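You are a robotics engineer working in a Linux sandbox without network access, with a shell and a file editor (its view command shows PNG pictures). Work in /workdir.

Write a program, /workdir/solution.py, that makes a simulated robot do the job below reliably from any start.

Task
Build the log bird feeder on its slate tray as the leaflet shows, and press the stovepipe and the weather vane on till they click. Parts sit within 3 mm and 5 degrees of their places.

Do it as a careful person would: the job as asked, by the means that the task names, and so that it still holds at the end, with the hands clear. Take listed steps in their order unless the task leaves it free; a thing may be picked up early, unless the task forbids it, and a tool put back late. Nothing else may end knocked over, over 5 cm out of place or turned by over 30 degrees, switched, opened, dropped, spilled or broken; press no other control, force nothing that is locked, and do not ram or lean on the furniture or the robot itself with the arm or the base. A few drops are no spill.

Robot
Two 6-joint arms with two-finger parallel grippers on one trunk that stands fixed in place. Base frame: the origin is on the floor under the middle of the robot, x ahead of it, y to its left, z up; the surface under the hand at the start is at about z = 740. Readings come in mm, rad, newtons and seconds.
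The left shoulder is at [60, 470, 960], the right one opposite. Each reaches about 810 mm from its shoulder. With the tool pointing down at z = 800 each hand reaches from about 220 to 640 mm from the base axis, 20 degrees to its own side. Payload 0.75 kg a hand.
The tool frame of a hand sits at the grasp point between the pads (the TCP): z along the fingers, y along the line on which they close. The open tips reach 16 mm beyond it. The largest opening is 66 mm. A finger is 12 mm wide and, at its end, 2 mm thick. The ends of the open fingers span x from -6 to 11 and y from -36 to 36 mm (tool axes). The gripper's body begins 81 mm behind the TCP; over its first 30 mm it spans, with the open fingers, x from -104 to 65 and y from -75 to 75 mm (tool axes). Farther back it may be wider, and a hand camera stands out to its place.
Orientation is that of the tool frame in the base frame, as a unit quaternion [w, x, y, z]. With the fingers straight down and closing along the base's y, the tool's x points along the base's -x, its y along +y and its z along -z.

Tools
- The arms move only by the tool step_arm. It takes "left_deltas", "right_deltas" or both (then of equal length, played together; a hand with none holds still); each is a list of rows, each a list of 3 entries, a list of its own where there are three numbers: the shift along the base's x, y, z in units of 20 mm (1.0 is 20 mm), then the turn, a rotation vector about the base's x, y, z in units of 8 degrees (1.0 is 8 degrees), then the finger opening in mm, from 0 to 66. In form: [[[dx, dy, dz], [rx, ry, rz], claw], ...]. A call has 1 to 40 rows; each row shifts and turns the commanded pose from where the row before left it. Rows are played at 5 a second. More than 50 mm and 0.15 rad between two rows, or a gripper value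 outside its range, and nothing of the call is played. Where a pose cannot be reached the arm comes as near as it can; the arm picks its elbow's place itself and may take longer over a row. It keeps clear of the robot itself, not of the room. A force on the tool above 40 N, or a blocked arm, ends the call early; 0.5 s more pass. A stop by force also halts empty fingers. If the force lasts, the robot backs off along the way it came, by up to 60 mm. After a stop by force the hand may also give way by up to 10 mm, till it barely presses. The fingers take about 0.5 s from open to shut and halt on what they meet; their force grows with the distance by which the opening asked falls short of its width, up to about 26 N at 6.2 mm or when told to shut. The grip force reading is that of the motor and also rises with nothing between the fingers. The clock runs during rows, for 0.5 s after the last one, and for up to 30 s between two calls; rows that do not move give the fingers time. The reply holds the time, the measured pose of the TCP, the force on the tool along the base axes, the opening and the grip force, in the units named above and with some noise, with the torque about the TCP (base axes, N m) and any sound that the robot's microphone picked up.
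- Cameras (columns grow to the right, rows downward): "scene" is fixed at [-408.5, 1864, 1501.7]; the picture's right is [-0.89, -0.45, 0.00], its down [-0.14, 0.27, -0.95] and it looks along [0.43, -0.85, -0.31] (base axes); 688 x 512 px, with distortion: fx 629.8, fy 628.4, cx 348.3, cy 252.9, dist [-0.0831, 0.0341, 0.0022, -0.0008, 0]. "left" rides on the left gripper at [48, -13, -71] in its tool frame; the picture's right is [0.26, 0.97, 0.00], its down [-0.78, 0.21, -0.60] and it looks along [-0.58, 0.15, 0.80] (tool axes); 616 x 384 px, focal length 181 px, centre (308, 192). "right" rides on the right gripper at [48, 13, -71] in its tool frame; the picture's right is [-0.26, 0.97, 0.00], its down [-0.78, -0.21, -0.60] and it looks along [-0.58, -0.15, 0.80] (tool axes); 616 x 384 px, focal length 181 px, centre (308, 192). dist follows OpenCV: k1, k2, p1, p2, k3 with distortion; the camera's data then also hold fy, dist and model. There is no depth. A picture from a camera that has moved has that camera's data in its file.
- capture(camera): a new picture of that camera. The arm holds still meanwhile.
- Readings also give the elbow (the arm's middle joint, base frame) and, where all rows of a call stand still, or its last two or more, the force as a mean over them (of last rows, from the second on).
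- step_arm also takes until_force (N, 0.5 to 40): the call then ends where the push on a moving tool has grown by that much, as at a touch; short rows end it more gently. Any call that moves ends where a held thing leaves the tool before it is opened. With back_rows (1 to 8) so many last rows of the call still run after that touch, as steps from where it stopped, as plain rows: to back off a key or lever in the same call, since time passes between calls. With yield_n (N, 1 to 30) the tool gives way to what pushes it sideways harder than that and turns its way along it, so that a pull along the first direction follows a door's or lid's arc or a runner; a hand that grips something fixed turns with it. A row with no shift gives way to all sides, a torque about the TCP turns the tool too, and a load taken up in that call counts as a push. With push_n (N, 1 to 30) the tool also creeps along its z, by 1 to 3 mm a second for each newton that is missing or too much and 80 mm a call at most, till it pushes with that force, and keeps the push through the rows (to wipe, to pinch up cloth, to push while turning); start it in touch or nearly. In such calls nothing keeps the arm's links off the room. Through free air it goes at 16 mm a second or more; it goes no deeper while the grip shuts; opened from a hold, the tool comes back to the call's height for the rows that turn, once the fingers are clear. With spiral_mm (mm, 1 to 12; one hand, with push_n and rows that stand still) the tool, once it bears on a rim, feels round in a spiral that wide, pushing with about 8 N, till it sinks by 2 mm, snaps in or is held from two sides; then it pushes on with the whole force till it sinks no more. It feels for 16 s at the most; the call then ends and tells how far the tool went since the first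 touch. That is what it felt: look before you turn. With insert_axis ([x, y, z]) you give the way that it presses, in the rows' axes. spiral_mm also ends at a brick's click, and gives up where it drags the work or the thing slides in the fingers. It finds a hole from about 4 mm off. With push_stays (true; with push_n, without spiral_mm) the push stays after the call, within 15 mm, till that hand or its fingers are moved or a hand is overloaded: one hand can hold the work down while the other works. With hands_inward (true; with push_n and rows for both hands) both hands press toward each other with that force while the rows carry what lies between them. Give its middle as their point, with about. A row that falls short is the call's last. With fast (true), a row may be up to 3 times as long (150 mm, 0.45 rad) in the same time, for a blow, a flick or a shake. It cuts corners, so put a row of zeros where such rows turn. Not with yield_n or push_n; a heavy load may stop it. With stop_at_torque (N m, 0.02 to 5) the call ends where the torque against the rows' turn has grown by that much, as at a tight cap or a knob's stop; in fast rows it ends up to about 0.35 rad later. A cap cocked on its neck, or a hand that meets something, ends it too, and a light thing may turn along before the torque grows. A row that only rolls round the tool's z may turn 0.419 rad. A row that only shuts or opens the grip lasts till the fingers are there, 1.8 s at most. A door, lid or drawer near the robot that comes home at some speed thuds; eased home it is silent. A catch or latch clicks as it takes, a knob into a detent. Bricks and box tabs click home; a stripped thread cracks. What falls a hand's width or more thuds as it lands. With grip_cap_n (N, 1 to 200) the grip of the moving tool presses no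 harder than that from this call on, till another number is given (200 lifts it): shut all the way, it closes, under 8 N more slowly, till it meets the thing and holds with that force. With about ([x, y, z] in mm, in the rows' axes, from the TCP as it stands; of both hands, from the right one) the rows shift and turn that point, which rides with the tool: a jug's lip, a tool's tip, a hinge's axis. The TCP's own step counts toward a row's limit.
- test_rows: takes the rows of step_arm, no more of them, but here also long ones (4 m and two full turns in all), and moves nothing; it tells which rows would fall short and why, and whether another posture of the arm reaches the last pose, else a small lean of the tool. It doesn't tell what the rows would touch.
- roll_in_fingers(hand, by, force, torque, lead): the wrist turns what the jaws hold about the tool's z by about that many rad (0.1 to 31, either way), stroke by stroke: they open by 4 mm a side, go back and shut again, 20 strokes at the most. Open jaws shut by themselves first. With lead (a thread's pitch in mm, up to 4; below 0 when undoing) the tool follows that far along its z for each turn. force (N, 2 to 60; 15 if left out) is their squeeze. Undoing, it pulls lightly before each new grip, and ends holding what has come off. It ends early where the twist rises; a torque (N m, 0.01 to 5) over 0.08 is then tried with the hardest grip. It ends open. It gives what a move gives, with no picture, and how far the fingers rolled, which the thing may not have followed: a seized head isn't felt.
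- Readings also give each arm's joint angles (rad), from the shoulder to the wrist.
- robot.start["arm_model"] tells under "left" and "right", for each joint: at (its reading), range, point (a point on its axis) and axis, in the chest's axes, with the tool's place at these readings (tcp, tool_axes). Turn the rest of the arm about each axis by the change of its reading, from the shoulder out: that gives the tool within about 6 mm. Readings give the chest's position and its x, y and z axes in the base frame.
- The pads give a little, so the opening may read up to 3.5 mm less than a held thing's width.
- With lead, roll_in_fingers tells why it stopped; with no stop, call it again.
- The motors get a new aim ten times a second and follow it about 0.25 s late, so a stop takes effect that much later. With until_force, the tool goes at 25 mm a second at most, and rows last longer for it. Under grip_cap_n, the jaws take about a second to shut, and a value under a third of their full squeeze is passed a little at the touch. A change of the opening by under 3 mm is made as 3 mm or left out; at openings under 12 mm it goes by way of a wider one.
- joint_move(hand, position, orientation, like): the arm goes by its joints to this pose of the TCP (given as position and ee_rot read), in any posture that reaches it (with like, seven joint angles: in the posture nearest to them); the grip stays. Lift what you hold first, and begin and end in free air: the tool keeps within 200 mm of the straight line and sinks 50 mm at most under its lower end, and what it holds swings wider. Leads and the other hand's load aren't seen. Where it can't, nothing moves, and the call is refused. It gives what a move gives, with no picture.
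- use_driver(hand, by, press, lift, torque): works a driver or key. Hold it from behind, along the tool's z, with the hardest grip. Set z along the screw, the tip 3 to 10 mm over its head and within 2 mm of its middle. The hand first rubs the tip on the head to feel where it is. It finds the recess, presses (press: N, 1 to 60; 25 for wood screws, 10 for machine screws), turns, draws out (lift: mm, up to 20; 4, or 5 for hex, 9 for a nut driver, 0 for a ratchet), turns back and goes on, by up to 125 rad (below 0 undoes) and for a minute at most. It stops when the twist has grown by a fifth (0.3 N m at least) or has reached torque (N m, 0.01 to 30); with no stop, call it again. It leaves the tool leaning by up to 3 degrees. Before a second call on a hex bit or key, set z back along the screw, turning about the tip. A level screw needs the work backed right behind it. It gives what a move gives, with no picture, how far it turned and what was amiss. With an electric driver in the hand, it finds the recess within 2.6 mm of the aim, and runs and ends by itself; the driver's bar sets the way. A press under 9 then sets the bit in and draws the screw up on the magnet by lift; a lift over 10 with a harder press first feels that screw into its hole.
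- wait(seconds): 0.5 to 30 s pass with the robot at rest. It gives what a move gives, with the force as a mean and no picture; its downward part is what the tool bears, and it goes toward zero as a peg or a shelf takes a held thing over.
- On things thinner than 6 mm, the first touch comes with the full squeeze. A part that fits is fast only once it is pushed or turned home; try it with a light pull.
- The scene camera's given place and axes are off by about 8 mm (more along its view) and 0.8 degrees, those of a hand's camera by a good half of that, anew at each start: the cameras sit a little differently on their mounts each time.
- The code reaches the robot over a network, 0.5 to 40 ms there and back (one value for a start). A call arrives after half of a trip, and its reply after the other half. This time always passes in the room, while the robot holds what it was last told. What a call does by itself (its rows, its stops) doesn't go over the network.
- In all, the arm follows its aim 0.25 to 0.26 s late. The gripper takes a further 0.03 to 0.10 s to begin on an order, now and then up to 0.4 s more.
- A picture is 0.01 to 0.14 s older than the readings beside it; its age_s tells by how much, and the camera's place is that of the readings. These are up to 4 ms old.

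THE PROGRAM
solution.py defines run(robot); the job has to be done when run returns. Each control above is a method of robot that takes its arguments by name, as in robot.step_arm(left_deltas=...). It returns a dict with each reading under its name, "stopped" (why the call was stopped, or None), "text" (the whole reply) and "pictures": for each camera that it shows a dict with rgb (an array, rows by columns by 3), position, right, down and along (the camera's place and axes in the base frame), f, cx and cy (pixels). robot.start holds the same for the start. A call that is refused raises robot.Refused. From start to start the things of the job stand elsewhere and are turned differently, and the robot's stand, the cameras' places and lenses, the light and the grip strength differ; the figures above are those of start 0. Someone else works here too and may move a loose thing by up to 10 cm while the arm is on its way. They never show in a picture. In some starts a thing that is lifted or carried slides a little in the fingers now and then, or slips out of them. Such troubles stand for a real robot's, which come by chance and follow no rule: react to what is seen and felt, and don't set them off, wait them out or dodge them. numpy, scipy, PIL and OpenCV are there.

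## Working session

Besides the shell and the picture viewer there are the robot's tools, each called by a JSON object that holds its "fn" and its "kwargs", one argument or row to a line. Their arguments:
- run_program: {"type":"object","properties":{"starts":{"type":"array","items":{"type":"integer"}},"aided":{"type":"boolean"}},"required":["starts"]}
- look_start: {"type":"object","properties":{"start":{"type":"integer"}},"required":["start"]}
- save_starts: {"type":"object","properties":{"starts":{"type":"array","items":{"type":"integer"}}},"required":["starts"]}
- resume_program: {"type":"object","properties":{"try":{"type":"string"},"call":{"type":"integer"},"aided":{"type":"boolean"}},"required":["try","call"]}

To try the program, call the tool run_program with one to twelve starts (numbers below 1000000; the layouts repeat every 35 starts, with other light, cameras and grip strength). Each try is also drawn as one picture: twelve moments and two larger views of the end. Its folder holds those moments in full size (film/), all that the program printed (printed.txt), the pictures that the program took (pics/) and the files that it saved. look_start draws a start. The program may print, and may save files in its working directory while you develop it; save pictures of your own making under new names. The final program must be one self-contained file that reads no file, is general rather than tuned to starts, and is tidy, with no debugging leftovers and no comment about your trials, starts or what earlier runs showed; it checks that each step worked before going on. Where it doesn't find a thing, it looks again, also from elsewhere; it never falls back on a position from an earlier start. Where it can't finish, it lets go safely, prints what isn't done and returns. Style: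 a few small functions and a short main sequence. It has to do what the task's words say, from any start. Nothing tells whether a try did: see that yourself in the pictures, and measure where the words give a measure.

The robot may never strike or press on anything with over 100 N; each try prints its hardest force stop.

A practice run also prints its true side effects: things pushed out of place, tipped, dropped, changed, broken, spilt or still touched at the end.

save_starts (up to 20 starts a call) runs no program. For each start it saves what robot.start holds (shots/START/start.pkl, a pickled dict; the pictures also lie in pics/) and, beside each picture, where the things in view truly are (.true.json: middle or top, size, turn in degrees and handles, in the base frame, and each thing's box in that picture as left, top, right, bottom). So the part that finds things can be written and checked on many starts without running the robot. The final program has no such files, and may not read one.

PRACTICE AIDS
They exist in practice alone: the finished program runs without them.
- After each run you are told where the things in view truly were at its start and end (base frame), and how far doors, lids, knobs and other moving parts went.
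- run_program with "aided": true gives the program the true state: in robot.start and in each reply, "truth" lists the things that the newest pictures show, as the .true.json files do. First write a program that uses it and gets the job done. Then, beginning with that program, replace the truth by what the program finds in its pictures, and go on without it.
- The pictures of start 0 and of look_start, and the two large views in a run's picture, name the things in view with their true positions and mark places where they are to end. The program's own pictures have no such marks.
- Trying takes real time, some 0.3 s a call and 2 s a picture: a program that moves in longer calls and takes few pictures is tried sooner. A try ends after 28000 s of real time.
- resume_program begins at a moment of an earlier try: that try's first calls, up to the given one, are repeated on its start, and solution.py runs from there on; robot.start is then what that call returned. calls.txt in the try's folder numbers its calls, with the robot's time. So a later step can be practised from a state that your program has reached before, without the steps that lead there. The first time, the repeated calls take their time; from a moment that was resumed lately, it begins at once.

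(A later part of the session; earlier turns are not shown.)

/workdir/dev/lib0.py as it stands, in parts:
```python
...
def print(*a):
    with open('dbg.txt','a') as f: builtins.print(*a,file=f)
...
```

```bash
cd /workdir; cat dev/src/25_search.py dev/src/20_vision.py
```

```text
# ---------------------------------------------------------------- searching

GRID = np.arange(0, 1000, 2.0), np.arange(-900, 900, 2.0)
SIDEWAYS, UPWARD = (2, 4, 8, 14, 24), (-2, 0, 6, 13, 22)  # five margins of clearance, from tight to wide


class Thing:
    """A shape somewhere in the room."""

    def __init__(self, name, frame):
        self.name, self.shape, self.frame = name, SHAPES[name], frame

    def __iter__(self):
        return iter((self.shape, self.frame))

    @property
    def heart(self):
        return moved(self.frame, self.shape.middles[0])

    def holds(self, points, margin):
        local = moved(inv(self.frame), points)
        return np.all((local > self.shape.low - margin) & (local < self.shape.high + margin), axis=-1)

    def at(self, frame):
        return Thing(self.name, frame)

    @cached_property
    def stamp(self):
        """The thing's window in the grid, and its heights there as widened by each margin."""
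        corners = moved(self.frame, self.shape.corners)
        rows, columns = (slice(*np.searchsorted(axis, (c.min() - 28, c.max() + 28))) for axis, c in zip(GRID, corners.T))
        heights = from_above(self, GRID[0][rows], GRID[1][columns])[0].astype(np.float32)
        discs = (cv2.getStructuringElement(cv2.MORPH_ELLIPSE, (radius + 1,) * 2) for radius in SIDEWAYS)
        return np.s_[:, rows, columns], np.array([cv2.dilate(heights, kernel) for kernel in discs])


def resting(name, rotation=np.eye(3)):
    """The pose of a part that lies on the table, with its first solid over the origin."""
    x, y, _ = rotation @ SHAPES[name].middles[0]
    return pose((-x, -y, TABLE - (SHAPES[name].corners @ rotation[2]).min()), rotation)


def way_of(thing):
    """Which of its ways of resting a part is nearest to."""
    return np.argmax([rotation[2] @ thing.frame[2, :3] for rotation in RESTS[thing.name]])


def from_above(thing, xs, ys):
    """The heights and materials of a thing over a grid."""
    eye = np.array([xs.mean() + 0.01, ys.mean() + 0.02, 20000])
    rays = np.stack(np.meshgrid(xs, ys, [TABLE], indexing='ij'), axis=-1).reshape(-1, 3) - eye
    depth, material = thing.shape.hit(moved(inv(thing.frame), eye), rays @ thing.frame[:3, :3])
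    return (eye[2] + (TABLE - eye[2]) * depth.clip(0, 1)).reshape(len(xs), -1), material.reshape(len(xs), -1)


@cache
def pattern(name, way):
    """Points with their materials and weights: on a resting part as seen from above, and on a ring around it."""
    thing = Thing(name, resting(name, RESTS[name][way]))
    xs, ys = (np.arange(c.min() - 14, c.max() + 14) for c in moved(thing.frame, thing.shape.corners).T[:2])
    height, material = from_above(thing, xs, ys)
    covered = material != MATERIAL['table']
    away, nearest = distance_transform_edt(~covered, return_indices=True)
    height, material = height[tuple(nearest)], material[tuple(nearest)]
    main = np.isin(material, np.flatnonzero(np.bincount(material[covered]) > 0.035 * covered.sum()))
    groups = []
    for mask, count in ((distance_transform_edt(covered) > 2.5, 60), ((away > 7) & (away < 11), 40)):
        i, j = np.random.default_rng(0).permutation(np.argwhere(mask & main))[:count].T
        weights = np.bincount(material[i, j])[material[i, j]] ** -0.5
        groups.append((np.column_stack([xs[i], ys[j], height[i, j]]), material[i, j], weights / weights.sum()))
    return groups


def seeds_of(view, model, others, centre, reach, tumbled):
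    """Points at which a picture has a part's colour: on the table, and for a tumbled part also on top of other things."""
    span, eye, own = np.arange(-reach, reach + 1, 7 if model.name in ('tray', 'roof') else 3.5), view.camera[:3, 3], model.shape.materials[0]
    seeds = np.stack(np.meshgrid(centre[0] + span, centre[1] + span, model.heart[2:]), axis=-1).reshape(-1, 3)
    on_table = (seeds[:, 0] > 205) & (seeds[:, 0] < (900 if model.name == 'leaflet' else 815)) & (abs(seeds[:, 1]) < 640)
    seeds = seeds[on_table & (view.layers[own, view.cells(seeds)] > 0.4)]
    distance, (depth, material, which) = (seeds - eye) @ view.camera[:3, 2], view.cast(view.pixels(seeds), others)
    bearers = [index for index, other in enumerate(others) if tumbled and other.name != 'leaflet']
    aloft = np.isin(which, bearers) & (material != own)
    lifted = eye + (seeds - eye)[aloft] * ((depth - seeds[:, 2] + TABLE) / distance)[aloft, None]
    return np.vstack([seeds[(depth > distance - 5) & ~aloft], lifted])


def guesses(view, name, way, others, centre, reach, tumbled=False):
    """Likely places of a part in a picture near a centre, as (score, thing), each also turned end for end."""
    model, reversible = Thing(name, resting(name, RESTS[name][way])), name in REVERSIBLE and way == 0
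    seeds = seeds_of(view, model, others, centre, reach, tumbled)
    if len(seeds) < 3:
        return []
    yaws, scores, offsets = np.arange(0, 180 if reversible else 360, 10), [], seeds - model.heart
    (core, stuff, weights), (ring, rim, shares) = pattern(name, way)
    for yaw in yaws:
        inside, around = (view.cells(offsets[:, None] + points @ spin(Z, yaw).T) for points in (core, ring))
        inside, alike, bare = view.layers[stuff, inside], view.layers[rim, around], view.layers[MATERIAL['table'], around]
        scores.append(inside.clip(0) @ weights / np.maximum((inside >= 0) @ weights, 0.8)
                      - (alike + 0.3 * (1 - bare)) * (alike >= 0) @ shares / np.maximum((alike >= 0) @ shares, 0.3))
    scores, result = np.array(scores), []

    def best_of(table):
        turned, seed = np.unravel_index(table.argmax(), table.shape)
        result.append((table.max(), Thing(name, pose(offsets[seed], spin(Z, yaws[turned])) @ model.frame)))
        return yaws[turned], result[-1][1].holds(seeds, 8)
    while scores.max() > (0.15 if tumbled else 0.3) and len(result) < 12:
        yaw, covered = best_of(scores)
        if not reversible:
            best_of(scores * covered * (abs((yaws - yaw) % 360 - 180) < 35)[:, None])
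        scores[:, covered] = 0
    return result


def agreement(view, thing, others):
    """How well the pixels that a thing should cover suit it, and which share of it is in sight."""
    corners = view.pixels(moved(thing.frame, thing.shape.corners)).clip(-300, 900)
    pixels = corners.min(axis=0) + np.ptp(corners, axis=0) * np.random.default_rng(0).random((900, 2))
    pixels = pixels[view.cast(pixels, [thing], hand=False)[1] != MATERIAL['table']]
    shown = pixels[view.inside(pixels)]
    _, material, which = view.cast(shown, [thing, *others])
    suits = view.layers[material, (shown + 0.5).astype(int) @ (1, view.rgb.shape[1])]
    suits, material = suits[(which == 0) & (suits >= 0)], material[(which == 0) & (suits >= 0)]
    if len(suits) < 5:
        return 0.0, 0.0
    means = np.bincount(material, suits)[material] / np.bincount(material)[material]
    return np.exp(np.log(0.05 + 0.95 * means).mean()), len(suits) / len(pixels)


def bareness(view, thing, others):
    """How much of the table is seen on the worst side of a thing, unless known things hide it."""
    way = way_of(thing)
    ring = moved(thing.frame @ inv(resting(thing.name, RESTS[thing.name][way])), pattern(thing.name, way)[1][0])
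    ring[:, 2] = TABLE
    bare = view.layers[MATERIAL['table'], view.cells(ring)]
    bare[(bare < 0) | (view.cast(view.pixels(ring), [thing, *others])[2] >= 0)] = 1
    sides = (ring - thing.heart)[:, :2] @ [[1, 1, 0, -1], [0, 1, 1, 1]] > 0
    return min(bare[half].mean() for half in np.hstack([sides, ~sides]).T)


def doubles(thing):
    """A lying part and the poses that are easily taken for its own: slid along itself, or turned about."""
    if thing.name == 'perch':
        return [thing.at(thing.frame @ pose((slide, 0, 0))) for slide in (0, 7, -7, 14, -14)]
    if 'log' in thing.name:
        now = np.degrees(np.arctan2(*thing.frame[2, 1:3])) * (abs(thing.frame[2, 0]) < 0.7)
        rests = sorted((0, 45, -45, 90), key=lambda rest: abs((rest - now + 90) % 180 - 90))
        return [thing.at(thing.frame @ pose(rotation=spin(X, rest - now))) for rest in rests]
    if thing.name == 'vane':
        return [thing.at(thing.frame @ pose(rotation=spin(Y, yaw) @ spin(Z, roll))) for roll in (0, 180) for yaw in (0, 15, -15)]
    middle = pose(moved(thing.frame, (thing.shape.low + thing.shape.high) / 2))
    yaws = {'pipe': (0, 20, -20, 180, 160, 200), 'roof': (0, 180)}.get(thing.name, (0,))
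    return [thing.at(middle @ pose(rotation=spin(Z, yaw)) @ inv(middle) @ thing.frame) for yaw in yaws]


def snap(view, starts, others, spread, reaches, pivot=None):
    """Of several starts, the one that can be moved best onto its outline in a picture, as (share found, thing).

    The notch of a log is easily taken for its end, so a log that fits poorly is also tried slid along.
    """
    def snapped(start, steps, handicap):
        motion, share = align(view, [start], others, pose(start.heart) if pivot is None else pivot, spread, steps)
        return share - handicap, start.at(motion @ start.frame)
    found, seen = max((snapped(start, reaches, 0.04 * bool(index)) for index, start in enumerate(starts)), key=merit)
    slid = [seen.at(seen.frame @ pose((slide, 0, 0))) for slide in (9, -9) if 'log' in seen.name and 0.35 < found < 0.85]
    return max([(found, seen)] + [snapped(start, reaches[-3:], 0.04) for start in slid], key=merit)


def fit(view, starts, others, spread, reaches, pivot=None):
    """A thing snapped to a picture and judged by outline and colours, as (quality, thing)."""
    found, seen = snap(view, starts, others, spread, reaches, pivot)
    return found * agreement(view, seen, others)[0], seen


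def snap_loose(view, part, others, reaches, tumbled):
    """A loose part on its outline in a picture, lying flat or, if it may have tumbled, propped up; as (share found, thing)."""
    flat = snap(view, doubles(part), others, (5, 5, 2, 0.6, 0.6, 7), reaches)
    if not tumbled or flat[0] > 0.75:
        return flat
    found, seen = snap(view, doubles(part), others, (8, 8, 10, 10, 10, 10), (20, 12, 8, 4, 2, 2))
    sunk = moved(seen.frame, seen.shape.corners)[:, 2].min() < TABLE - 6
    return max(flat, (found - 0.1 - sunk, seen), key=merit)


def taken(point, things, margin=6):
    """Whether one of the things fills the room at a point; the tray does so only up to its slate."""
    return any(thing.holds(point, margin) and (thing.name != 'tray' or point[2] < thing.heart[2] + 3) for thing in things)


def find(views, name, others, count=1, centre=None, reach=300, tumbled=False):
    """The best fits of a part in pictures, as (quality, thing)."""
    leads = [(score, thing, view) for view in views for way in range(len(RESTS[name])) for score, thing in
             guesses(view, name, way, others, view.camera[:3, 3] if centre is None else centre, reach, tumbled)]
    fits, tried = [], []
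    for _, thing, view in sorted(leads, key=merit, reverse=True):
        tries = [seer for seer, heart in tried if norm(thing.heart - heart) < 30]
        if len(tried) > 4 * count + 14 or len(tries) > (5 if count < 4 else 2) or tries.count(view) > 1 or taken(thing.heart, others):
            continue
        tried.append((view, thing.heart))
        found, thing = snap_loose(view, thing, others, (8, 4, 2, 2), tumbled)
        witnesses = [view] + sorted(views, key=lambda other: norm(other.camera[:3, 3] - thing.heart))[:4] * (len(views) > 1)
        suits, shares = np.transpose([agreement(other, thing, others) for other in witnesses])
        if name in ('perch', 'pipe', 'vane'):
            found *= min(1, 0.15 + 1.25 * bareness(view, thing, others))
        found *= 1 - 0.2 * (moved(thing.frame, thing.shape.corners)[:, 2].min() > TABLE + 20)
        fits.append((found * np.average(suits, weights=shares ** 2 + 1e-6) * (0.7 + 0.3 * shares[0]), thing))
    result = []
    for quality, thing in sorted(fits, key=merit, reverse=True):
        if quality > 0.2 and not taken(thing.heart, [*others, *(other for _, other in result)]):
            result.append((quality, thing))
    return result[:count]
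# ---------------------------------------------------------------- seeing

class View:
    """One picture of a hand camera, with the camera's pose as far as it is known."""

    def __init__(self, picture, camera, white, hand=()):
        self.rgb = cv2.GaussianBlur(picture['rgb'].astype(np.float32), (0, 0), 0.6)
        self.camera, self.white, self.hand = camera, white, hand
        self.focal, self.centre = picture['f'], np.array([picture['cx'], picture['cy']]) - 0.5

    def pixels(self, points):
        local = moved(inv(self.camera), points)
        return self.centre + self.focal * local[..., :2] / np.maximum(local[..., 2:], 1.0)

    def rays(self, pixels):
        flat = (pixels - self.centre) / self.focal
        return np.concatenate([flat, np.ones_like(flat[..., :1])], axis=-1) @ self.camera[:3, :3].T

    def on_level(self, pixels, height):
        rays, eye = self.rays(pixels), self.camera[:3, 3]
        return eye + rays * (height - eye[2]) / np.minimum(rays[..., 2:], -1e-3)

    def inside(self, pixels, margin=3):
        return np.all((pixels > margin) & (pixels < np.array(self.rgb.shape[1::-1]) - 1 - margin), axis=-1)

    def colours(self, pixels):
        return cv2.remap(self.rgb, pixels.astype(np.float32), None, cv2.INTER_CUBIC, borderMode=cv2.BORDER_REPLICATE)

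    def likeness(self, colours, material):
        """From 0 to 1: how well colours suit a material, judged against the table's colour."""
        red, green, blue = np.moveaxis(np.log((np.maximum(colours, 0) + 4) / (self.white + 4)), -1, 0)
        seen = np.stack([red - green, blue - green, green], axis=-1)
        beyond = np.maximum(PALETTE[material, :, 0] - seen, seen - PALETTE[material, :, 1]).clip(0)
        return np.exp(-0.5 * np.sum((beyond / (0.05, 0.05, 0.2)) ** 2, axis=-1))

    @cached_property
    def layers(self):
        """The likeness of every pixel to every material; -1 where the hand or the picture's rim is."""
        height, width = self.rgb.shape[:2]
        layers = np.stack([self.likeness(self.rgb, material) for material in MATERIAL.values()]).astype(np.float32)
        green, table = self.rgb[..., 1].clip(0, 255), layers[MATERIAL['table']]
        window = 2 * int(25 * self.focal / (self.camera[2, 3] - TABLE)) + 1
        around = np.maximum(cv2.medianBlur(green.astype(np.uint8), window),
                            cv2.blur(green * table, (window, window)) / cv2.blur(table, (window, window)).clip(0.6))
        brightness = np.log((green + 4) / (around + 4))
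        layers[MATERIAL['birch']] *= (brightness / 0.1 - 0.5).clip(0, 1)
        layers[MATERIAL['iron']] *= (-brightness / 0.25 - 0.8).clip(0, 1)
        coarse = np.stack(np.meshgrid(np.arange(2, width, 4), np.arange(2, height, 4)), axis=-1)
        hand = np.isfinite(self.cast(coarse.reshape(-1, 2), [])[0]).reshape(coarse.shape[:2]).astype(np.uint8)
        layers[:, cv2.resize(cv2.dilate(hand, np.ones((3, 3))), (width, height)) > 0] = -1
        layers[:, [0, -1]] = layers[:, :, [0, -1]] = -1
        return layers.reshape(len(layers), -1)

    def cells(self, points):
        """Where points are seen, as indices into the layers."""
        height, width = self.rgb.shape[:2]
        x, y, z = (self.camera[:3, :3].T @ (points - self.camera[:3, 3]).reshape(-1, 3).T).astype(np.float32)
        scale = np.float32(self.focal) / np.maximum(z, 1)
        columns, rows = (x * scale + float(self.centre[0] + 0.5)).clip(0, width - 1), (y * scale + float(self.centre[1] + 0.5)).clip(0, height - 1)
        return (rows.astype(int) * width + columns.astype(int)).reshape(points.shape[:-1])

    def cast(self, pixels, things, hand=True):
        """For each pixel: the depth, material and index of the first of the things (or the hand) on its ray."""
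        rays, eye = self.rays(pixels), self.camera[:3, 3]
        depth, material, which = np.full(len(rays), np.inf), np.zeros(len(rays), int), np.full(len(rays), -1)
        for index, (shape, frame) in enumerate([*things, *((s, self.camera @ f) for s, f in self.hand if hand)]):
            there, stuff = shape.hit((eye - frame[:3, 3]) @ frame[:3, :3], rays @ frame[:3, :3])
            nearer = there < depth
            depth[nearer], material[nearer], which[nearer] = there[nearer], stuff[nearer], index
        return depth, material, which


def outline(view, shape, frame, spacing):
    """Points on the silhouettes of a shape's solids, with their outward normals in the picture and materials."""
    eye = moved(inv(frame), view.camera[:3, 3])
    ends = shape.corners[shape.ends]
    facing = np.einsum('ijk,ik->ij', shape.sides, eye - ends[:, 0]) > 0
    edges = np.flatnonzero(facing[:, 0] != facing[:, 1])
    length = norm(np.diff(view.pixels(moved(frame, ends[edges])), axis=1)[:, 0], axis=1)
    count = np.ceil(length.clip(0.1, 400) / spacing).astype(int)
    share = ((np.arange(count.sum()) - np.repeat(np.cumsum(count) - count, count) + 0.5) / np.repeat(count, count))[:, None]
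    weight = np.repeat(np.minimum(length / count / spacing, 1), count)
    edges = np.repeat(edges, count)
    start, end, owner = ends[edges, 0], ends[edges, 1], shape.owners[edges]
    across = np.cross(start - eye, end - eye)
    across *= -np.sign(np.sum(across * (shape.middles[owner] - eye), axis=1, keepdims=True))
    normals = unit((across @ frame[:3, :3].T @ view.camera[:3, :3])[:, :2])
    return moved(frame, start + share * (end - start)), normals, shape.materials[owner], weight, shape.ends[edges], share


def visible_edges(view, things, others, spacing):
    """The outline points of things at which the picture should show a change of material."""
    parts = [outline(view, shape, frame, spacing) for shape, frame in things]
    owner = np.repeat(np.arange(len(parts)), [len(part[0]) for part in parts])
    points, normals, inner, weight, ends, share = (np.concatenate(column) for column in zip(*parts))
    pixels, distance = view.pixels(points), moved(inv(view.camera), points)[:, 2]
    keep = view.inside(pixels) & (distance > 15)
    points, normals, inner, weight, owner, pixels, distance, ends, share = (
        array[keep] for array in (points, normals, inner, weight, owner, pixels, distance, ends, share))
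    probes = np.concatenate([pixels + normals * step for step in (-1.0, 0.15, 2.0)])
    depth, material, which = (array.reshape(3, -1) for array in view.cast(probes, [*things, *others]))
    outer = material[2]
    keep = (which[0] == owner) & (material[0] == inner) & (depth[1] > distance - 0.8) & (material[1] == outer)
    keep &= (outer != inner) & (outer != MATERIAL['finger'])
    return points[keep], normals[keep], inner[keep], outer[keep], weight[keep], owner[keep], ends[keep], share[keep]


def edge_strengths(view, pixels, normals, inner, outer, reach):
    """Along each normal: where the picture has edges, and how well each suits the two materials."""
    steps = np.arange(-reach - 2.0, reach + 2.1, 0.5)
    line = pixels[:, None] + normals[:, None] * steps[:, None]
    along = normals[:, None, ::-1] * (1, -1)
    colours = (view.colours(line + 0.7 * along) + view.colours(line - 0.7 * along)) / 2
    slope = norm(colours[:, 2:] - colours[:, :-2], axis=2)
    before, here, after = slope[:, 2:-4], slope[:, 3:-3], slope[:, 4:-2]
    peak = (here > before) & (here >= after)
    offsets = steps[4:-4] + np.where(peak, 0.25 * (after - before) / (2 * here - before - after + 1e-6), 0)
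    within, without = colours[:, 1:-7], colours[:, 7:-1]
    suits = view.likeness(within, inner[:, None]) * (0.25 + 0.75 * view.likeness(without, outer[:, None]))
    contrast = (here / (norm(colours[:, 4:-4], axis=2) + 50)) ** 2
    dark = np.isin(inner, [MATERIAL[name] for name in ('black', 'iron', 'finger')])
    expected = np.where(dark & (outer == MATERIAL['table']), 0.3, 0.05)[:, None]
    return offsets, peak * suits * contrast / (contrast + expected ** 2)


def align(view, things, others, pivot, spread, reaches=(8, 4, 2, 2), spacing=3.0):
    """Move things as one body till their outlines lie on the picture's edges.

    The motion is about the frame pivot; spread gives its expected size along and about that frame's axes
    (mm, degrees). A seventh unknown is by how many pixels blur widens the outline. Returns the motion and
    the share of the outline that was found, with all its directions counting alike and holes counting extra.
    """
    stiffness = np.diag(1 / np.concatenate([spread[:3], np.radians(spread[3:]), [0.4]]) ** 2)
    twist, motion = np.zeros(7), np.eye(4)
    for reach in reaches:
        points, normals, inner, outer, weight, *_ = visible_edges(
            view, [(shape, motion @ frame) for shape, frame in things], others, spacing * (1 + (reach > 4)))
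        if len(points) < 8:
            return motion, 0.0
        pixels, local = view.pixels(points), moved(inv(motion @ pivot), points)
        offsets, strength = edge_strengths(view, pixels, normals, inner, outer, reach)
        rows = np.arange(len(points))
        for width in np.geomspace(reach, max(reach / 5, 0.7), 6):
            seen = moved(inv(view.camera) @ motion @ pivot, local)
            error = offsets - twist[6] - np.sum((view.pixels(moved(motion @ pivot, local)) - pixels) * normals, axis=1)[:, None]
            trust = strength / (1 + (error / width) ** 2) ** 2
            best = trust.argmax(axis=1)
            error, trust = error[rows, best], trust[rows, best] * weight
            pull = np.column_stack([normals, -np.sum(normals * seen[:, :2], axis=1) / seen[:, 2]])
            pull = pull * view.focal / seen[:, 2:] @ view.camera[:3, :3].T @ pivot[:3, :3]
            jacobian = np.hstack([pull, np.cross(local @ turn(twist[3:6]).T, pull), np.ones((len(pull), 1))])
            weighted = jacobian.T * trust / width ** 2
            twist += np.linalg.solve(weighted @ jacobian + stiffness, weighted @ error - stiffness @ twist)
            motion = pivot @ pose(twist[:3], turn(twist[3:6])) @ inv(pivot)
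    rarity = weight / (10 * (normals @ normals.T - 0.9).clip(0) @ weight + 3)
    found, rim = (strength[rows, best] > 0.12) & (abs(error) < 1.2), inner == MATERIAL['hole']
    return motion, np.average(found, weights=rarity) + 0.15 * found[rim].sum() / (rim.sum() + 3)
```

```bash
cd /workdir; cat dev/sum.sh; grep -n -E "SETBACK|^step|^STEP|search long|refresh|lost" runs/038_start29/dbg.txt | cut -c1-220 | head -70
```

```text
#!/bin/bash
for d in /workdir/runs/$1_*; do echo "== $(basename $d) snaps $(grep -c 'heard=snap' $d/dbg.txt)"; awk '/^STEP/{s=$2} /SETBACK|FAIL|dragged|lost|stopped|hanging|DROP/{print s,$0} /END/{print} /final/{if($3>q[$2]){q[$2]=$3;l[$2]=$0}} END{for(k in l)print l[k]}' $d/dbg.txt | sed 's/  */ /g' | cut -c1-110 | uniq -c | sed 's/^ *//' | head -${2:-18}; done
7:   search long log 14 ((1.08 (440.00 337.00)) (1.03 (505.00 345.00)) (0.89 (640.00 141.00)) (0.82 (554.00 353.00)) (0.82 (369.00 356.00)) (0.52 (239.00 -555.00)) (0.47 (310.00 322.00)))
12:STEP 0 perch call 64 t 302 cpu 35
34:  SETBACK the perch does not lie in its cradles
53:  SETBACK the perch does not lie in its cradles
57:  SETBACK the perch is not where it was
71:STEP 1 perch call 145 t 584 cpu 43
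85:STEP 2 long log call 165 t 662 cpu 45
104:STEP 3 long log call 184 t 724 cpu 49
123:STEP 4 short log call 203 t 795 cpu 51
144:STEP 5 short log call 226 t 861 cpu 53
165:STEP 6 long log call 249 t 925 cpu 56
185:STEP 7 long log call 270 t 994 cpu 58
205:STEP 8 short log call 290 t 1063 cpu 61
248:  SETBACK the short log did not go on
269:STEP 9 short log call 356 t 1386 cpu 69
272:  SETBACK the short log has moved
275:  SETBACK the short log has moved
295:STEP 10 long log call 387 t 1499 cpu 76
325:STEP 11 long log call 422 t 1623 cpu 83
329:    lost long log [238.7 -555.2 751.8]
330:  SETBACK the long log is not where it was
337:   search long log 1 ((0.33 (234.00 -637.00)))
338:   search long log 1 ()
339:   search long log 14 ((0.49 (239.00 -554.00)) (0.54 (308.00 289.00)))
342:  SETBACK the long log has moved
346:  SETBACK the long log is not where it was
365:STEP 12 short log call 491 t 1821 cpu 111
368:  SETBACK the short log has moved
397:STEP 13 short log call 532 t 1935 cpu 122
400:  SETBACK the short log has moved
418:STEP 14 green gable call 555 t 2016 cpu 129
437:STEP 15 red gable call 575 t 2116 cpu 134
458:STEP 16 roof call 595 t 2243 cpu 140
489:STEP 17 pipe call 630 t 2471 cpu 147
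543:STEP 18 vane call 686 t 3168 cpu 154
551:  SETBACK stopped in row 5 (right hand): the held thing left the tool; the commanded pose is now the measured one
569:  SETBACK the vane has moved
581:  SETBACK the vane is not where it was
592:  SETBACK the vane has moved
595:  SETBACK the vane has moved
```

```bash
cd /workdir; cat dev/src/30_arm.py
```

```text
# ---------------------------------------------------------------- the arms

SIGN = {'left': 1, 'right': -1}
UPPER_ARM, FOREARM, HAND, CRANK = 305.84, 300.0, 199.72, 0.19607
FINGER = [(16, -0.8, 9.2, 0.1, 1.6), (-20, -13.5, 16.5, 3.4, 17), (-43, -21, 25.5, 5.3, 29),
          (-53, -23, 29, 6, 30), (-65, -23, 27, 6, 30), (-81, -23, 21, 6, 25)]
TIPS = np.array([4.0, 0, 16])
BODY = [(both(28), both(76), -112, -74), ((-105, -35), both(42), -135, -81), ((40, 66), both(32), -111, -66)]
BALLS = np.array([(0, 45, -80, 55), (0, -45, -80, 55), (0, 30, -20, 43), (0, -30, -20, 43), (-85, 0, -105, 52),
                  (35, 0, -95, 52), (0, 0, -150, 62)])  # around the hand: middle and radius
TRUNK_FRONT, TRUNK_TOP = 160, 820
STIFFNESS = np.array([220, 220, 230, 80, 80, 20])  # N m / rad
LIMITS = np.array([(-1.7, -0.9, 0.5, -2.9, 0.3, -2.9), (1.7, 1.21, 2.6, 2.9, 2.1, 2.9)])


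def finger_solids(gap, first, last):
    """Both fingers between two of their sections, each given as z and its ranges in x and y."""
    points = np.vstack([box((x0, x1), (y0, y1), (z,)) for z, x0, x1, y0, y1 in FINGER[first:last + 1]])
    return [('finger', (points + (0, gap / 2, 0)) * (1, side, 1)) for side in (1, -1)]


@cache
def hand_points(gap):
    """Points on the hand, and for each the margin that it needs."""
    depths, *ranges = np.transpose(FINGER)
    groups = [(lattice(both(25), both(30), (-235, -160), 40), 3)]
    for z, side in product((16, 10, 3, -4, -12, -20, -31, -43, -55, -68), (1, -1)):
        x0, x1, y0, y1 = (np.interp(-z, -depths, column) for column in ranges)
        margin = (z < -10) + (z < -40)
        groups.append((lattice((x0, x1), (y0 + gap / 2, y1 + gap / 2), (z, z), 8 + 7 * margin) * (1, side, 1), margin))
    for x, y, back, front in BODY:
        groups += [(lattice(x, y, (front, front), 15), 2), (lattice(x, y, (back, back), 40), 3)]
    return np.vstack([points for points, _ in groups]), np.concatenate([[margin] * len(points) for points, margin in groups])


class Relief:
    """The heights of things over the table, to keep the hands clear of them."""

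    def __init__(self, things):
        self.levels = np.full((len(UPWARD), len(GRID[0]), len(GRID[1])), TABLE, np.float32)
        self.levels[:, GRID[0] < TRUNK_FRONT + 30] = TRUNK_TOP - 10
        for window, heights in (thing.stamp for thing in things):
            np.maximum(self.levels[window], heights, out=self.levels[window])
        self.levels += np.float32(UPWARD)[:, None, None]

    def dip(self, frames, points, margins):
        """How deep points that ride on each of the frames reach into the relief."""
        frames = frames[..., :3, :].astype(np.float32)
        x, y, z = np.moveaxis(frames[..., :3] @ np.float32(points.T) + frames[..., 3:], -2, 0)
        rows, columns = (((c - float(axis[0] - 1)) / 2).astype(int).clip(0, len(axis) - 1) for axis, c in zip(GRID, (x, y)))
        return (self.levels[np.minimum(margins, len(UPWARD) - 1), rows, columns] - z).max(axis=-1)

    def free(self, frames, name):
        """Whether the table is bare under and around a part in each of the frames."""
        shadows = frames.copy()
        shadows[..., 2, :] = 0, 0, 0, TABLE + UPWARD[3] + 1
        return self.dip(shadows, SHAPES[name].filling, 3) < 0


def nominal_mount(side):
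    k = -SIGN[side]
    axes = [[-0.2562 * k, 0.9666, 0], [-0.776, -0.2055 * k, -0.5964], [-0.5765, -0.153 * k, 0.8027]]
    return pose((48.1, 12.8 * k, -71), Rotation.from_matrix(np.transpose(axes)).as_matrix())


def camera_pose(picture):
    axes = np.transpose([picture['right'], picture['down'], picture['along']])
    return pose(picture['position'], Rotation.from_matrix(axes).as_matrix())


def table_colour(picture):
    """The colour that the table has in this camera's pictures."""
    view = View(picture, camera_pose(picture), None)
    pixels = np.stack(np.meshgrid(np.arange(0, 616, 3), np.arange(0, 135, 3)), axis=-1)
    x, y, _ = np.moveaxis(view.on_level(pixels, TABLE), -1, 0)
    colours = view.colours(pixels)[(x > 290) & (x < 600) & (abs(y) < 450)]
    warmth = np.log(colours[:, 0] + 4) - np.log(colours[:, 2] + 4)
    return np.median(colours[(abs(warmth - 0.28) < 0.2) & (colours[:, 1] > np.percentile(colours[:, 1], 40))], axis=0)


def shoulder(side):
    return np.array([60.0, 470 * SIGN[side], 960])


def forward(side, q):
    upper = turn(Z * q[0]) @ turn(Y * (q[1] + CRANK))
    fore = turn(Z * q[0]) @ turn(Y * (q[1] + q[2]))
    hand = fore @ turn(Z * q[3]) @ turn(Y * q[4]) @ turn(Z * q[5])
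    return pose(shoulder(side) + UPPER_ARM * upper[:, 2] + FOREARM * fore[:, 2] + HAND * hand[:, 2], hand)


def inverse(side, tools):
    """The joint angles for one or many tool poses; the arm is stretched where they are too far."""
    x, y, z = np.moveaxis(tools[..., :3, 3] - HAND * tools[..., :3, 2] - shoulder(side), -1, 0)
    bend = np.arccos(((x * x + y * y + z * z - UPPER_ARM ** 2 - FOREARM ** 2) / (2 * UPPER_ARM * FOREARM)).clip(-1, 1))
    waist = np.arctan2(y, x)
    lift = np.arctan2(np.hypot(x, y), z) - np.arctan2(FOREARM * np.sin(bend), UPPER_ARM + FOREARM * np.cos(bend))
    fore = Rotation.from_euler('ZY', np.stack([waist, lift + bend], axis=-1).reshape(-1, 2)).as_matrix()
    wrist = fore.reshape(*waist.shape, 3, 3).swapaxes(-1, -2) @ tools[..., :3, :3]
    return np.stack([waist, lift - CRANK, bend + CRANK, np.arctan2(wrist[..., 1, 2], wrist[..., 0, 2]),
                     np.arccos(wrist[..., 2, 2].clip(-1, 1)), np.arctan2(wrist[..., 2, 1], -wrist[..., 2, 0])], axis=-1)


def friction(q):
    """How far each joint sags from its command, and the half width of its dead band."""
    load = 7.2 * np.sin(q[1] + CRANK) + 4.0 * np.sin(q[1] + q[2])
    return np.array([0, 3.2 * load, 5, 0, 1, 0]) / 1000, np.array([3, 10 + 1.5 * load, 5.5, 2.5, 3, 3.5]) / 1000


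class Setback(Exception):
    """A step went wrong; the job goes on from what is seen next."""


class Failure(Exception):
    """The job cannot go on."""


class Arm:
    """One arm with its camera. Its poses are true ones: those of the readings plus the joints' offsets."""

    def __init__(self, robot, side):
        self.robot, self.side, self.picture = robot, side, robot.start['pictures'][side]
        self.offsets, self.mount, self.white = np.zeros(6), nominal_mount(side), table_colour(self.picture)
        self.opening, self.clicked, self.knocks = 66.0, False, 0
        self.note(robot.start)
        self.aim, self.slack, self.astray, self.parked, self.load = self.read, np.zeros(6), True, False, None

    def listen(self, reply):
        self.clicked |= any(sound in str(reply.get('heard')) for sound in ('snap', 'click'))
        return reply

    def note(self, reply):
        self.reply, self.gap = self.listen(reply), reply[self.side + '_finger_gap']
        rotation = Rotation.from_quat(np.roll(reply[self.side + '_ee_rot'], -1)).as_matrix()
        self.read = inverse(self.side, pose(reply[self.side + '_position'], rotation))

    @property
    def tool(self):
        return forward(self.side, self.read + self.offsets)

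    def joints(self, tools):
        """The readings at which the tool truly has these poses."""
        return inverse(self.side, tools) - self.offsets

    @property
    def held(self):
        return self.load.at(self.tool @ self.load.frame)

    def bringing(self, frames):
        """The tool poses that bring the load to these frames."""
        return frames @ inv(self.load.frame)

    def strain(self, tools):
        """0 where the joints are far from their limits and the hand from the trunk, 1 at a limit, infinite beyond."""
        q = self.joints(tools)
        x, _, z = np.moveaxis(tools[..., :3, :3] @ BALLS[:, :3].T + tools[..., :3, 3:], -2, 0)
        clear = np.hypot((x - TRUNK_FRONT).clip(0), (z - TRUNK_TOP).clip(0)) - BALLS[:, 3]
        wrist = norm(tools[..., :2, 3] - HAND * tools[..., :2, 2], axis=-1)
        room = np.min([np.minimum(q - LIMITS[0], LIMITS[1] - q).min(axis=-1) / 0.3, clear.min(axis=-1) / 20, wrist / 30 - 5], axis=0)
        return np.where(room < 0, np.inf, (1 - room).clip(0) ** 2)

    def viewpoint(self, target, distance, roll=0, lean=0, swerve=0):
        """A tool pose from which the camera sees a point, leaning outward no more than the reach needs."""
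        bearing = np.degrees(np.arctan2(*(target - shoulder(self.side))[1::-1])) + swerve
        for lean in range(lean, 65, 4):
            rotation = spin(Z, bearing) @ spin(Y, -lean) @ DOWNWARD @ spin(Z, roll)
            tool = pose(target - rotation @ (self.mount[:3, 3] + distance * np.array([-0.2, 0, 0.98])), rotation)
            if self.strain(tool) < 1:
                return tool
        return None

    def play(self, aims, opening=None, rests=1, **options):
        """Send joint aims as rows."""
        self.opening = self.opening if opening is None else opening
        aims = [self.aim, *aims]
        aims += aims[-1:] * rests
        rows = []
        for start, end in zip(aims, aims[1:]):
            first, last = forward(self.side, start), forward(self.side, end)
            count = int(max(norm(last[:3, 3] - first[:3, 3]) / 40, norm(turn_vector(last[:3, :3] @ first[:3, :3].T)) / 0.13)) + 1
            poses = [forward(self.side, q) for q in np.linspace(start, end, count + 1)]
            rows += [[((b[:3, 3] - a[:3, 3]) / 20).tolist(), (np.degrees(turn_vector(b[:3, :3] @ a[:3, :3].T)) / 8).tolist(),
                      float(self.opening)] for a, b in zip(poses, poses[1:])]
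        for first in range(0, len(rows), 40):
            self.note(self.robot.step_arm(**{self.side + '_deltas': rows[first:first + 40]}, **options))
            if self.reply['stopped'] or any('out of reach' in key for key in self.reply):
                self.aim, self.astray = self.read - friction(self.read)[0], True
                self.knocks += 'force' in str(self.reply['stopped'])
                if self.knocks > 5:
                    raise Failure(f'the {self.side} hand keeps running into something')
                raise Setback(self.reply['stopped'] or 'a pose was out of reach')
        self.aim = aims[-1]

    def follow(self, path, **options):
        """Take the joints along a path of readings, leading each by its sag and its dead band."""
        aims, last = [], self.read.copy()
        for q in path:
            moving = abs(q - last) > 0.0015
            self.slack[moving], last[moving] = np.sign(q - last)[moving], q[moving]
            sag, band = friction(q)
            aims.append(q - sag + self.slack * band)
        self.play(aims, **options)

    def resync(self):
        """Make the robot's commanded pose known again; for use in free air."""
        self.aim, self.astray = self.read - friction(self.read)[0], False
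        tool = forward(self.side, self.aim)
        self.note(self.robot.joint_move(hand=self.side, position=tool[:3, 3].tolist(),
                                        orientation=np.roll(Rotation.from_matrix(tool[:3, :3]).as_quat(), 1).tolist()))

    def swing(self, goal, relief, **options):
        """Move nearly straight in joint space, rising as far as it takes to pass over everything."""
        if self.astray:
            self.resync()
        if self.load and (depth := relief.dip(self.held.frame, self.load.shape.filling, 1)) > 0:
            self.glide(raised(self.tool, depth + 10), step=5, rests=2)
        start, end, self.parked = self.read, self.joints(goal), False
        count = int(max(norm(goal[:3, 3] - self.tool[:3, 3]) / 25, abs(end - start).max() / 0.12)) + 2
        tools = np.array([forward(self.side, q + self.offsets) for q in np.linspace(start, end, count)])
        points, margins = hand_points(round(self.gap))
        lift = relief.dip(tools, points, margins + 3)
        if self.load:
            lift = np.maximum(lift, relief.dip(tools @ self.load.frame, self.load.shape.filling, 4))
        lift = maximum_filter1d(lift.clip(0), 3)
        tools[:, 2, 3] += np.minimum(np.maximum.accumulate(lift), np.maximum.accumulate(lift[::-1])[::-1])
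        wrist = tools[:, :3, 3] - HAND * tools[:, :3, 2] - shoulder(self.side)
        excess = 1 - np.sqrt(597 ** 2 - wrist[:, 2:] ** 2) / norm(wrist[:, :2], axis=1, keepdims=True)
        tools[:, :2, 3] -= wrist[:, :2] * excess.clip(0)
        self.glide(*tools, goal, step=30, rests=2, **options)

    def glide(self, *goals, step=12, **options):
        """Move the tool in straight lines, by about step millimetres a row."""
        poses = [self.tool]
        for goal in goals:
            poses += list(between(poses[-1], goal, step))
        self.follow(self.joints(np.array(poses[1:])), **options)

    def settle(self, goal, tolerance=(1.2, 1.2, 2.0)):
        """Work off what the joints' friction has left of the way to a pose."""
        lead = np.zeros(3)
        for _ in range(3):
            error = goal[:3, 3] - self.tool[:3, 3]
            dbg('      settle', error)
            if np.all(abs(error) < tolerance):
                break
            lead += 0.5 * error
            self.follow([self.joints(shifted(goal, lead))])

    def push(self, tool, force):
        """Bear down with the fingertips at a pose, leading each joint by the twist that its share of the force takes."""
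        q = self.joints(tool)
        heights = [moved(forward(self.side, q + step), TIPS)[2] for step in np.vstack([np.zeros(6), np.eye(6) / 1000])]
        torques, (sag, band) = force * (heights[0] - np.array(heights[1:])), friction(q)
        self.slack = np.tanh(torques / STIFFNESS / band * 4)
        self.play([q - sag + self.slack * band + torques / STIFFNESS], rests=3)

    def grip(self, opening, **options):
        self.play([], opening, rests=4, **options)

    def look(self):
        self.picture = self.listen(self.robot.capture(camera=self.side))['pictures'][self.side]
        self.read = inverse(self.side, camera_pose(self.picture) @ inv(nominal_mount(self.side)))
        fingers = Shape(finger_solids(self.gap, 0, 1) + finger_solids(self.gap, 1, 5))
        return View(self.picture, self.tool @ self.mount, self.white, [(fingers, inv(self.mount))])

    def park(self, relief):
        if not self.parked:
            self.swing(pose((300, 440 * SIGN[self.side], 1020), DOWNWARD), relief)
            self.parked = True
```

```bash
cd /workdir; sed -n 205,270p runs/038_start29/dbg.txt | cut -c1-150; sed -n 543,610p runs/038_start29/dbg.txt | cut -c1-170
```

```text
STEP 8 short log call 290 t 1063 cpu 61
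  start short log [679.8 409.9 752.0] left cost 7.0 grasp 2.4 direct
    look 1.08 [1.6 -0.0 0.2 0.1 0.1 -0.1]
      settle [-0.3 1.7 0.3]
      settle [-0.5 1.5 0.2]
    gap 24.10 [0.3 0.3 0.9 -0.2 0.1 -0.3]
    load 1.12 [2.8 -0.2 2.0 -1.6 0.2 -1.3]
    load 1.13 [0.0 0.1 -0.0 0.7 -0.0 0.4]
    sight 0.72 [-0.5 -1.1 0.0 0.3 0.2 -0.4]
    load 1.08 [-0.3 -1.3 0.5 -10.2 -0.5 -6.1]
    sight 0.81 [-0.2 0.2 -0.0 0.3 0.3 -0.1]
    load 1.07 [0.2 -0.1 -0.1 -0.8 -0.5 -0.2]
    sight 0.82 [1.2 0.2 -0.3 0.3 0.2 0.2]
      thread 0 [0.0 0.0 -8.0] [-9.5 8.7 -0.3]
      thread 1 [6.0 -6.0 -8.0] [-8.2 11.2 -0.1]
      thread 2 [6.0 -6.0 -8.0] [-8.2 11.4 -0.3]
      thread 3 [6.0 -6.0 -8.0] [-7.4 11.6 -0.6]
      thread 4 [6.0 -6.0 -8.0] [-7.1 11.2 -0.4]
      thread 5 [6.0 -6.0 -8.0] [-7.4 11.6 -0.5]
    load 1.12 [0.2 -0.0 -0.3 0.2 -0.7 0.4]
    sight 0.84 [0.0 -0.3 -0.5 0.1 0.2 -0.1]
      thread 6 [6.0 -6.0 -8.0] [-7.6 9.8 -0.2]
      thread 7 [6.0 -6.0 -8.0] [-5.2 10.7 -0.3]
      thread 8 [6.0 -6.0 -8.0] [-5.2 11.0 -0.5]
      thread 9 [6.0 -6.0 -8.0] [-4.4 10.2 -0.4]
      thread 10 [6.0 -6.0 -8.0] [-4.8 10.6 -0.4]
      thread 11 [6.0 -6.0 -8.0] [-4.7 10.5 -0.5]
    load 1.04 [0.2 -0.0 -0.2 -0.4 -0.5 -0.1]
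    sight 0.77 [0.2 0.4 -0.3 0.1 0.2 -0.0]
      thread 12 [6.0 -6.0 -8.0] [-6.0 9.0 -0.2]
      thread 13 [6.0 -6.0 -8.0] [-5.1 10.4 -0.4]
      thread 14 [6.0 -6.0 -8.0] [-4.6 9.8 -0.5]
      thread 15 [6.0 -6.0 -8.0] [-4.4 9.4 -0.3]
      thread 16 [6.0 -6.0 -8.0] [-4.8 10.0 -0.6]
      thread 17 [6.0 -6.0 -8.0] [-4.2 9.5 -0.7]
    load 1.06 [0.3 0.0 -0.3 -0.0 -0.7 0.0]
    sight 0.79 [0.6 -1.0 -0.4 0.2 0.2 -0.0]
      thread 18 [6.0 -6.0 -8.0] [-6.4 9.8 -0.2]
      thread 19 [6.0 -6.0 -8.0] [-4.0 10.1 -0.4]
      thread 20 [6.0 -6.0 -8.0] [-2.3 9.5 -0.6]
      thread 21 [6.0 -6.0 -8.0] [-3.1 10.7 -0.6]
      thread 22 [6.0 -6.0 -8.0] [-3.9 10.9 -0.7]
      thread 23 [6.0 -6.0 -8.0] [-3.8 10.9 -0.8]
  SETBACK the short log did not go on
  stage [286.4 -137.1 751.8] -101.59
    load 1.10 [0.5 0.0 -0.7 0.3 -1.2 0.1]
      settle [-0.8 -0.2 0.5]
  start short log [287.2 -136.9 751.8] right cost 0.5 grasp 0.2 direct
    look 1.11 [2.2 -0.8 -0.5 -0.0 0.0 -0.3]
      settle [0.9 1.1 0.5]
    gap 22.40 [1.0 0.6 1.3 0.1 -0.1 -0.1]
    load 1.14 [-0.6 0.7 -0.9 1.8 0.8 0.8]
    load 1.09 [-0.0 -0.1 0.1 -0.5 -0.0 -0.2]
    sight 0.75 [0.8 -0.2 0.0 0.1 0.2 -0.4]
    load 1.11 [0.0 0.0 -0.0 0.2 0.0 0.1]
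    sight 0.82 [0.2 0.2 -0.0 0.1 0.3 -0.0]
    load 1.05 [0.0 0.0 0.0 -0.0 -0.0 -0.0]
    sight 0.77 [0.3 -0.2 0.0 0.1 0.2 0.0]
      thread 0 [0.0 0.0 -8.0] [-0.9 -0.9 -5.9]
    threaded [-0.9 -0.9 -5.9 0.4 -0.1 0.2]
      lower [0.9 -1.4 21.6 0.4 -0.5 0.1]
      lower [0.7 -0.1 -0.1 0.4 -0.6 -0.0]
    sight 0.81 [-0.5 -1.6 -0.1 -0.1 -0.1 -0.3]
    inspect 1.00 [-0.8 -0.0 0.2 -0.2 0.9 0.8]
STEP 9 short log call 356 t 1386 cpu 69
  start short log [369.3 176.4 752.2] left cost 5.0 grasp 2.1 direct
STEP 18 vane call 686 t 3168 cpu 154
  start vane [420.9 -455.1 747.8] right cost 7.0 grasp 1.9 staged
    look 0.50 [0.5 1.0 0.0 -0.1 0.4 -0.0]
      settle [-2.1 2.1 0.3]
      settle [-2.6 -1.2 -2.7]
      settle [-0.8 -0.5 0.3]
    gap 15.00 [-0.5 -0.1 0.1 0.1 -0.5 -0.2]
      [695] stopped=stopped in row 5 (right hand): the held thing left the tool; the commanded pose is now the measured one
  SETBACK stopped in row 5 (right hand): the held thing left the tool; the commanded pose is now the measured one
    sight 0.78 [1.2 0.7 -0.1 0.5 0.0 -1.1]
    inspect 0.02 [0.6 -0.5 3.0 0.1 0.2 -0.0]
    hanging 0.01 [0.0 -0.2 4.6 -0.2 0.0 0.0]
    sight 0.80 [0.9 1.1 -0.0 0.3 -0.0 -1.0]
    inspect 0.14 [-0.4 -0.8 3.1 0.4 -0.4 0.3]
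    hanging 0.15 [-0.9 -0.0 5.2 1.8 0.5 0.2]
   search vane 1 ((0.69 (422.00 -456.00)))
  start vane [421.6 -456.2 747.7] right cost 7.0 grasp 1.9 staged
    look 0.87 [-0.2 1.2 0.0 0.5 1.7 -0.1]
      settle [-0.8 0.9 0.0]
    gap 15.00 [-0.6 -0.7 -0.4 -0.2 -0.3 0.1]
    load 0.95 [-1.0 0.9 0.1 11.5 -0.4 8.2]
  stage [624.4 -300.6 740.0] -29.67
    load 0.91 [0.5 -0.1 -1.1 -1.9 2.5 -1.2]
      settle [1.1 -0.0 0.8]
  start vane [623.3 -300.7 748.9] right cost 0.9 grasp 0.4 direct
    look 0.69 [-3.5 4.0 -0.6 -0.2 -14.9 -0.1]
  SETBACK the vane has moved
  start vane [620.3 -294.3 750.6] right cost 0.9 grasp 0.4 direct
    look 0.65 [-1.4 0.2 -1.5 -1.0 0.0 -3.2]
      settle [0.8 0.2 1.2]
    gap 14.80 [0.7 0.0 0.8 -0.1 0.2 0.2]
    load 0.53 [4.9 0.8 0.7 2.9 -27.3 1.0]
  stage [383.4 -366.1 740.0] 106.96
    load 0.72 [-3.2 -0.0 2.9 2.8 7.1 -1.7]
      settle [-0.9 1.0 -1.9]
  start vane [384.2 -367.0 748.8] right cost 0.9 grasp 0.4 direct
    look 0.20 [4.7 8.1 5.4 -0.4 -3.5 -1.6]
    refound vane [371.4 -360.7 747.6] 0.67
  SETBACK the vane is not where it was
  start vane [371.4 -360.7 747.6] right cost 6.3 grasp 1.1 staged
    look 0.89 [1.2 0.8 0.5 0.0 3.3 0.0]
      settle [1.0 -1.4 -1.1]
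    gap 15.00 [0.9 -0.3 -1.0 0.1 0.0 -0.1]
    load 0.94 [1.7 -0.6 1.8 0.6 -2.6 -0.8]
  stage [607.4 -286.2 740.0] -24.30
    load 0.89 [0.2 0.1 -0.3 -0.1 0.8 0.3]
      settle [-0.9 2.2 0.7]
  start vane [608.2 -288.5 748.9] right cost 0.9 grasp 0.4 direct
    look 0.66 [-3.2 -0.7 -0.1 -0.6 -14.9 -3.6]
  SETBACK the vane has moved
  start vane [603.0 -286.8 750.6] right cost 0.9 grasp 0.4 direct
    look 0.72 [-0.3 0.1 -0.6 -1.3 -14.9 -3.0]
  SETBACK the vane has moved
  start vane [601.1 -285.4 751.7] right cost 1.8 grasp 0.6 direct
    look 0.55 [1.0 -1.3 -6.1 -8.5 2.7 0.9]
      settle [1.0 0.2 1.2]
    gap 15.00 [0.4 0.5 1.0 -0.2 0.3 0.1]
    load 0.50 [-6.0 0.3 2.5 8.6 23.5 14.2]
    load 0.50 [-0.1 0.2 0.3 0.9 -0.1 0.3]
    sight 0.70 [1.5 -0.3 -0.4 -0.5 0.4 -0.6]
    load 0.45 [-0.1 0.1 0.1 0.9 -0.1 0.4]
    sight 0.78 [1.0 1.6 -0.6 -0.4 0.3 -0.3]
    load 0.45 [-0.1 0.1 0.2 0.9 -0.1 0.2]
    sight 0.67 [1.0 1.6 -0.6 -0.4 0.3 -0.1]
      thread 0 [0.0 0.0 -8.0] [0.5 -0.1 -1.0]
      thread 1 [-0.4 0.1 -8.0] [0.6 1.4 -2.1]
      thread 2 [-0.6 -0.4 -8.0] [-1.9 0.7 -6.4]
    load 0.48 [0.0 0.0 0.1 0.7 -0.0 0.6]
```

```bash
cd /workdir; ls runs/038_start29/shown | head -20; ls runs/038_start29/shown | sed -n 95,135p | tr '\n' ' '; cat dev/z.py; cat dev/sh.py; python - <<'E'
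import json,glob,numpy as np
xs=[]
for f in glob.glob('shots/*/pics/000_*.true.json'):
    d=json.load(open(f))
    t=d if isinstance(d,list) else d.get('things',d)
    for o in t:
        p=o.get('middle') or o.get('top')
        if p: xs.append((o.get('name'),p[0],p[1]))
a=np.array([(x,y) for n,x,y in xs if 'log' in n or 'gable' in n or 'perch' in n])
print(len(a),a.min(0),a.max(0))
E
```

```text
0066_pick.jpg
0066_pick.pkl
0070_load.jpg
0070_load.pkl
0072_load.jpg
0072_load.pkl
0072_sight.jpg
0072_sight.pkl
0077_sight.jpg
0077_sight.pkl
0085_perch.jpg
0085_perch.pkl
0085_sight.jpg
0085_sight.pkl
0087_sight.jpg
0087_sight.pkl
0093_perch.jpg
0093_perch.pkl
0093_sight.jpg
0093_sight.pkl
0192_load.jpg 0192_load.pkl 0192_sight.jpg 0192_sight.pkl 0194_load.jpg 0194_load.pkl 0194_sight.jpg 0194_sight.pkl 0196_load.jpg 0196_load.pkl 0196_sight.jpg 0196_sight.pkl 0203_inspect.jpg 0203_inspect.pkl 0203_sight.jpg 0203_sight.pkl 0206_pick.jpg 0206_pick.pkl 0213_load.jpg 0213_load.pkl 0215_load.jpg 0215_load.pkl 0215_sight.jpg 0215_sight.pkl 0217_load.jpg 0217_load.pkl 0217_sight.jpg 0217_sight.pkl 0219_load.jpg 0219_load.pkl 0219_sight.jpg 0219_sight.pkl 0226_inspect.jpg 0226_inspect.pkl 0226_sight.jpg 0226_sight.pkl 0229_pick.jpg 0229_pick.pkl 0236_load.jpg 0236_load.pkl 0238_load.jpg import sys; sys.path.insert(0,'/workdir/dev')
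from dev import *
def zoom(path,s=4,half=(80,60),overlay=True):
    v,T,O=load_shown(path);c=v.pixels(T[-1].heart)
    x0,y0=int(np.clip(c[0]-half[0],0,616-2*half[0])),int(np.clip(c[1]-half[1],0,384-2*half[1]))
    return draw(v,T if overlay else [],O,s=s,roi=(x0,y0,x0+2*half[0],y0+2*half[1]),gain=1.15,text=path[-18:-4])
if __name__=='__main__':
    o=sys.argv[1]=='o'
    fs=[f for p in sys.argv[2:] for f in sorted(glob.glob('/workdir/runs/%s/shown/*%s*.pkl'%tuple(p.split(':'))))]
    sheet([zoom(f,s=2.4,half=(90,90),overlay=o) for f in fs],3)
import sys,glob,cv2,numpy as np
run=glob.glob(f'/workdir/runs/{sys.argv[1]}')[0]
fs=[f for p in sys.argv[2:] for f in sorted(glob.glob(f'{run}/shown/*{p}*.jpg'))]
ims=[cv2.imread(f) for f in fs];c=2 if len(ims)<=6 else 3
if c==3: ims=[cv2.resize(i,None,fx=.8,fy=.8,interpolation=cv2.INTER_AREA) for i in ims]
while len(ims)%c: ims.append(ims[0]*0)
cv2.imwrite('/tmp/a.png',np.vstack([np.hstack(ims[i:i+c]) for i in range(0,len(ims),c)]))Traceback (most recent call last):
  File "<stdin>", line 10, in <module>
    return umr_minimum(a, axis, None, out, keepdims, initial, where)
ValueError: zero-size array to reduction operation minimum which has no identity
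```

```bash
cd /workdir; ls runs/038_start29/shown | grep pick | sed -n 20,34p | tr '\n' ' '; ls shots/0/pics; head -c 600 shots/0/pics/000_scene.true.json; ls runs/038_start29/shown | grep -E "04[2-3].*pick.jpg"
```

```text
0251_pick.pkl 0272_pick.jpg 0272_pick.pkl 0292_pick.jpg 0292_pick.pkl 0340_pick.jpg 0340_pick.pkl 0359_pick.jpg 0359_pick.pkl 0363_pick.jpg 0363_pick.pkl 0367_pick.jpg 0367_pick.pkl 0389_pick.jpg 0389_pick.pkl 000_left.json
000_left.png
000_left.true.json
000_right.json
000_right.png
000_right.true.json
000_scene.json
000_scene.png
000_scene.true.json
{"time_s": 0.0, "things": [{"name": "birch perch", "centre": [348.0, -11.0, 746.0], "size": [116.0, 12.0, 12.0], "yaw": -175.0, "tilt": 0, "foot_top_z": [740.0, 752.0], "box": [377, 278, 409, 286]}, {"name": "birch perch", "centre": [645.0, -123.0, 746.0], "size": [116.0, 12.0, 12.0], "yaw": -91.0, "tilt": 0, "foot_top_z": [740.0, 752.0], "box": [322, 255, 340, 266]}, {"name": "long log", "centre": [316.0, 353.0, 752.0], "size": [134.0, 24.0, 24.0], "yaw": -72.0, "tilt": 0, "foot_top_z": [740.0, 764.0], "box": [348, 308, 363, 334]}, {"name": "long log", "centre": [388.0, 350.0, 752.0], "size":0424_pick.jpg
```

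```bash
cd /workdir; python dev/sh.py 038_start29 0424_pick; python - <<'E'
import json,glob,numpy as np,collections
xs=collections.defaultdict(list)
for f in glob.glob('shots/*/pics/000_*.true.json'):
    for o in json.load(open(f))['things']:
        p=o.get('centre') or o.get('top')
        if p: xs[o['name']].append(p[:2])
for k,v in xs.items():
    a=np.array(v);print(k,len(a),a.min(0),a.max(0))
E
```

```text
birch perch 252 [ 229. -306.] [651. 266.]
long log 774 [206. 123.] [763. 597.]
short log 768 [ 239. -156.] [755. 499.]
red gable 129 [ 371. -403.] [530. -55.]
green gable 129 [ 404. -316.] [630.   9.]
shingled roof 12 [ 307. -396.] [365. -64.]
```

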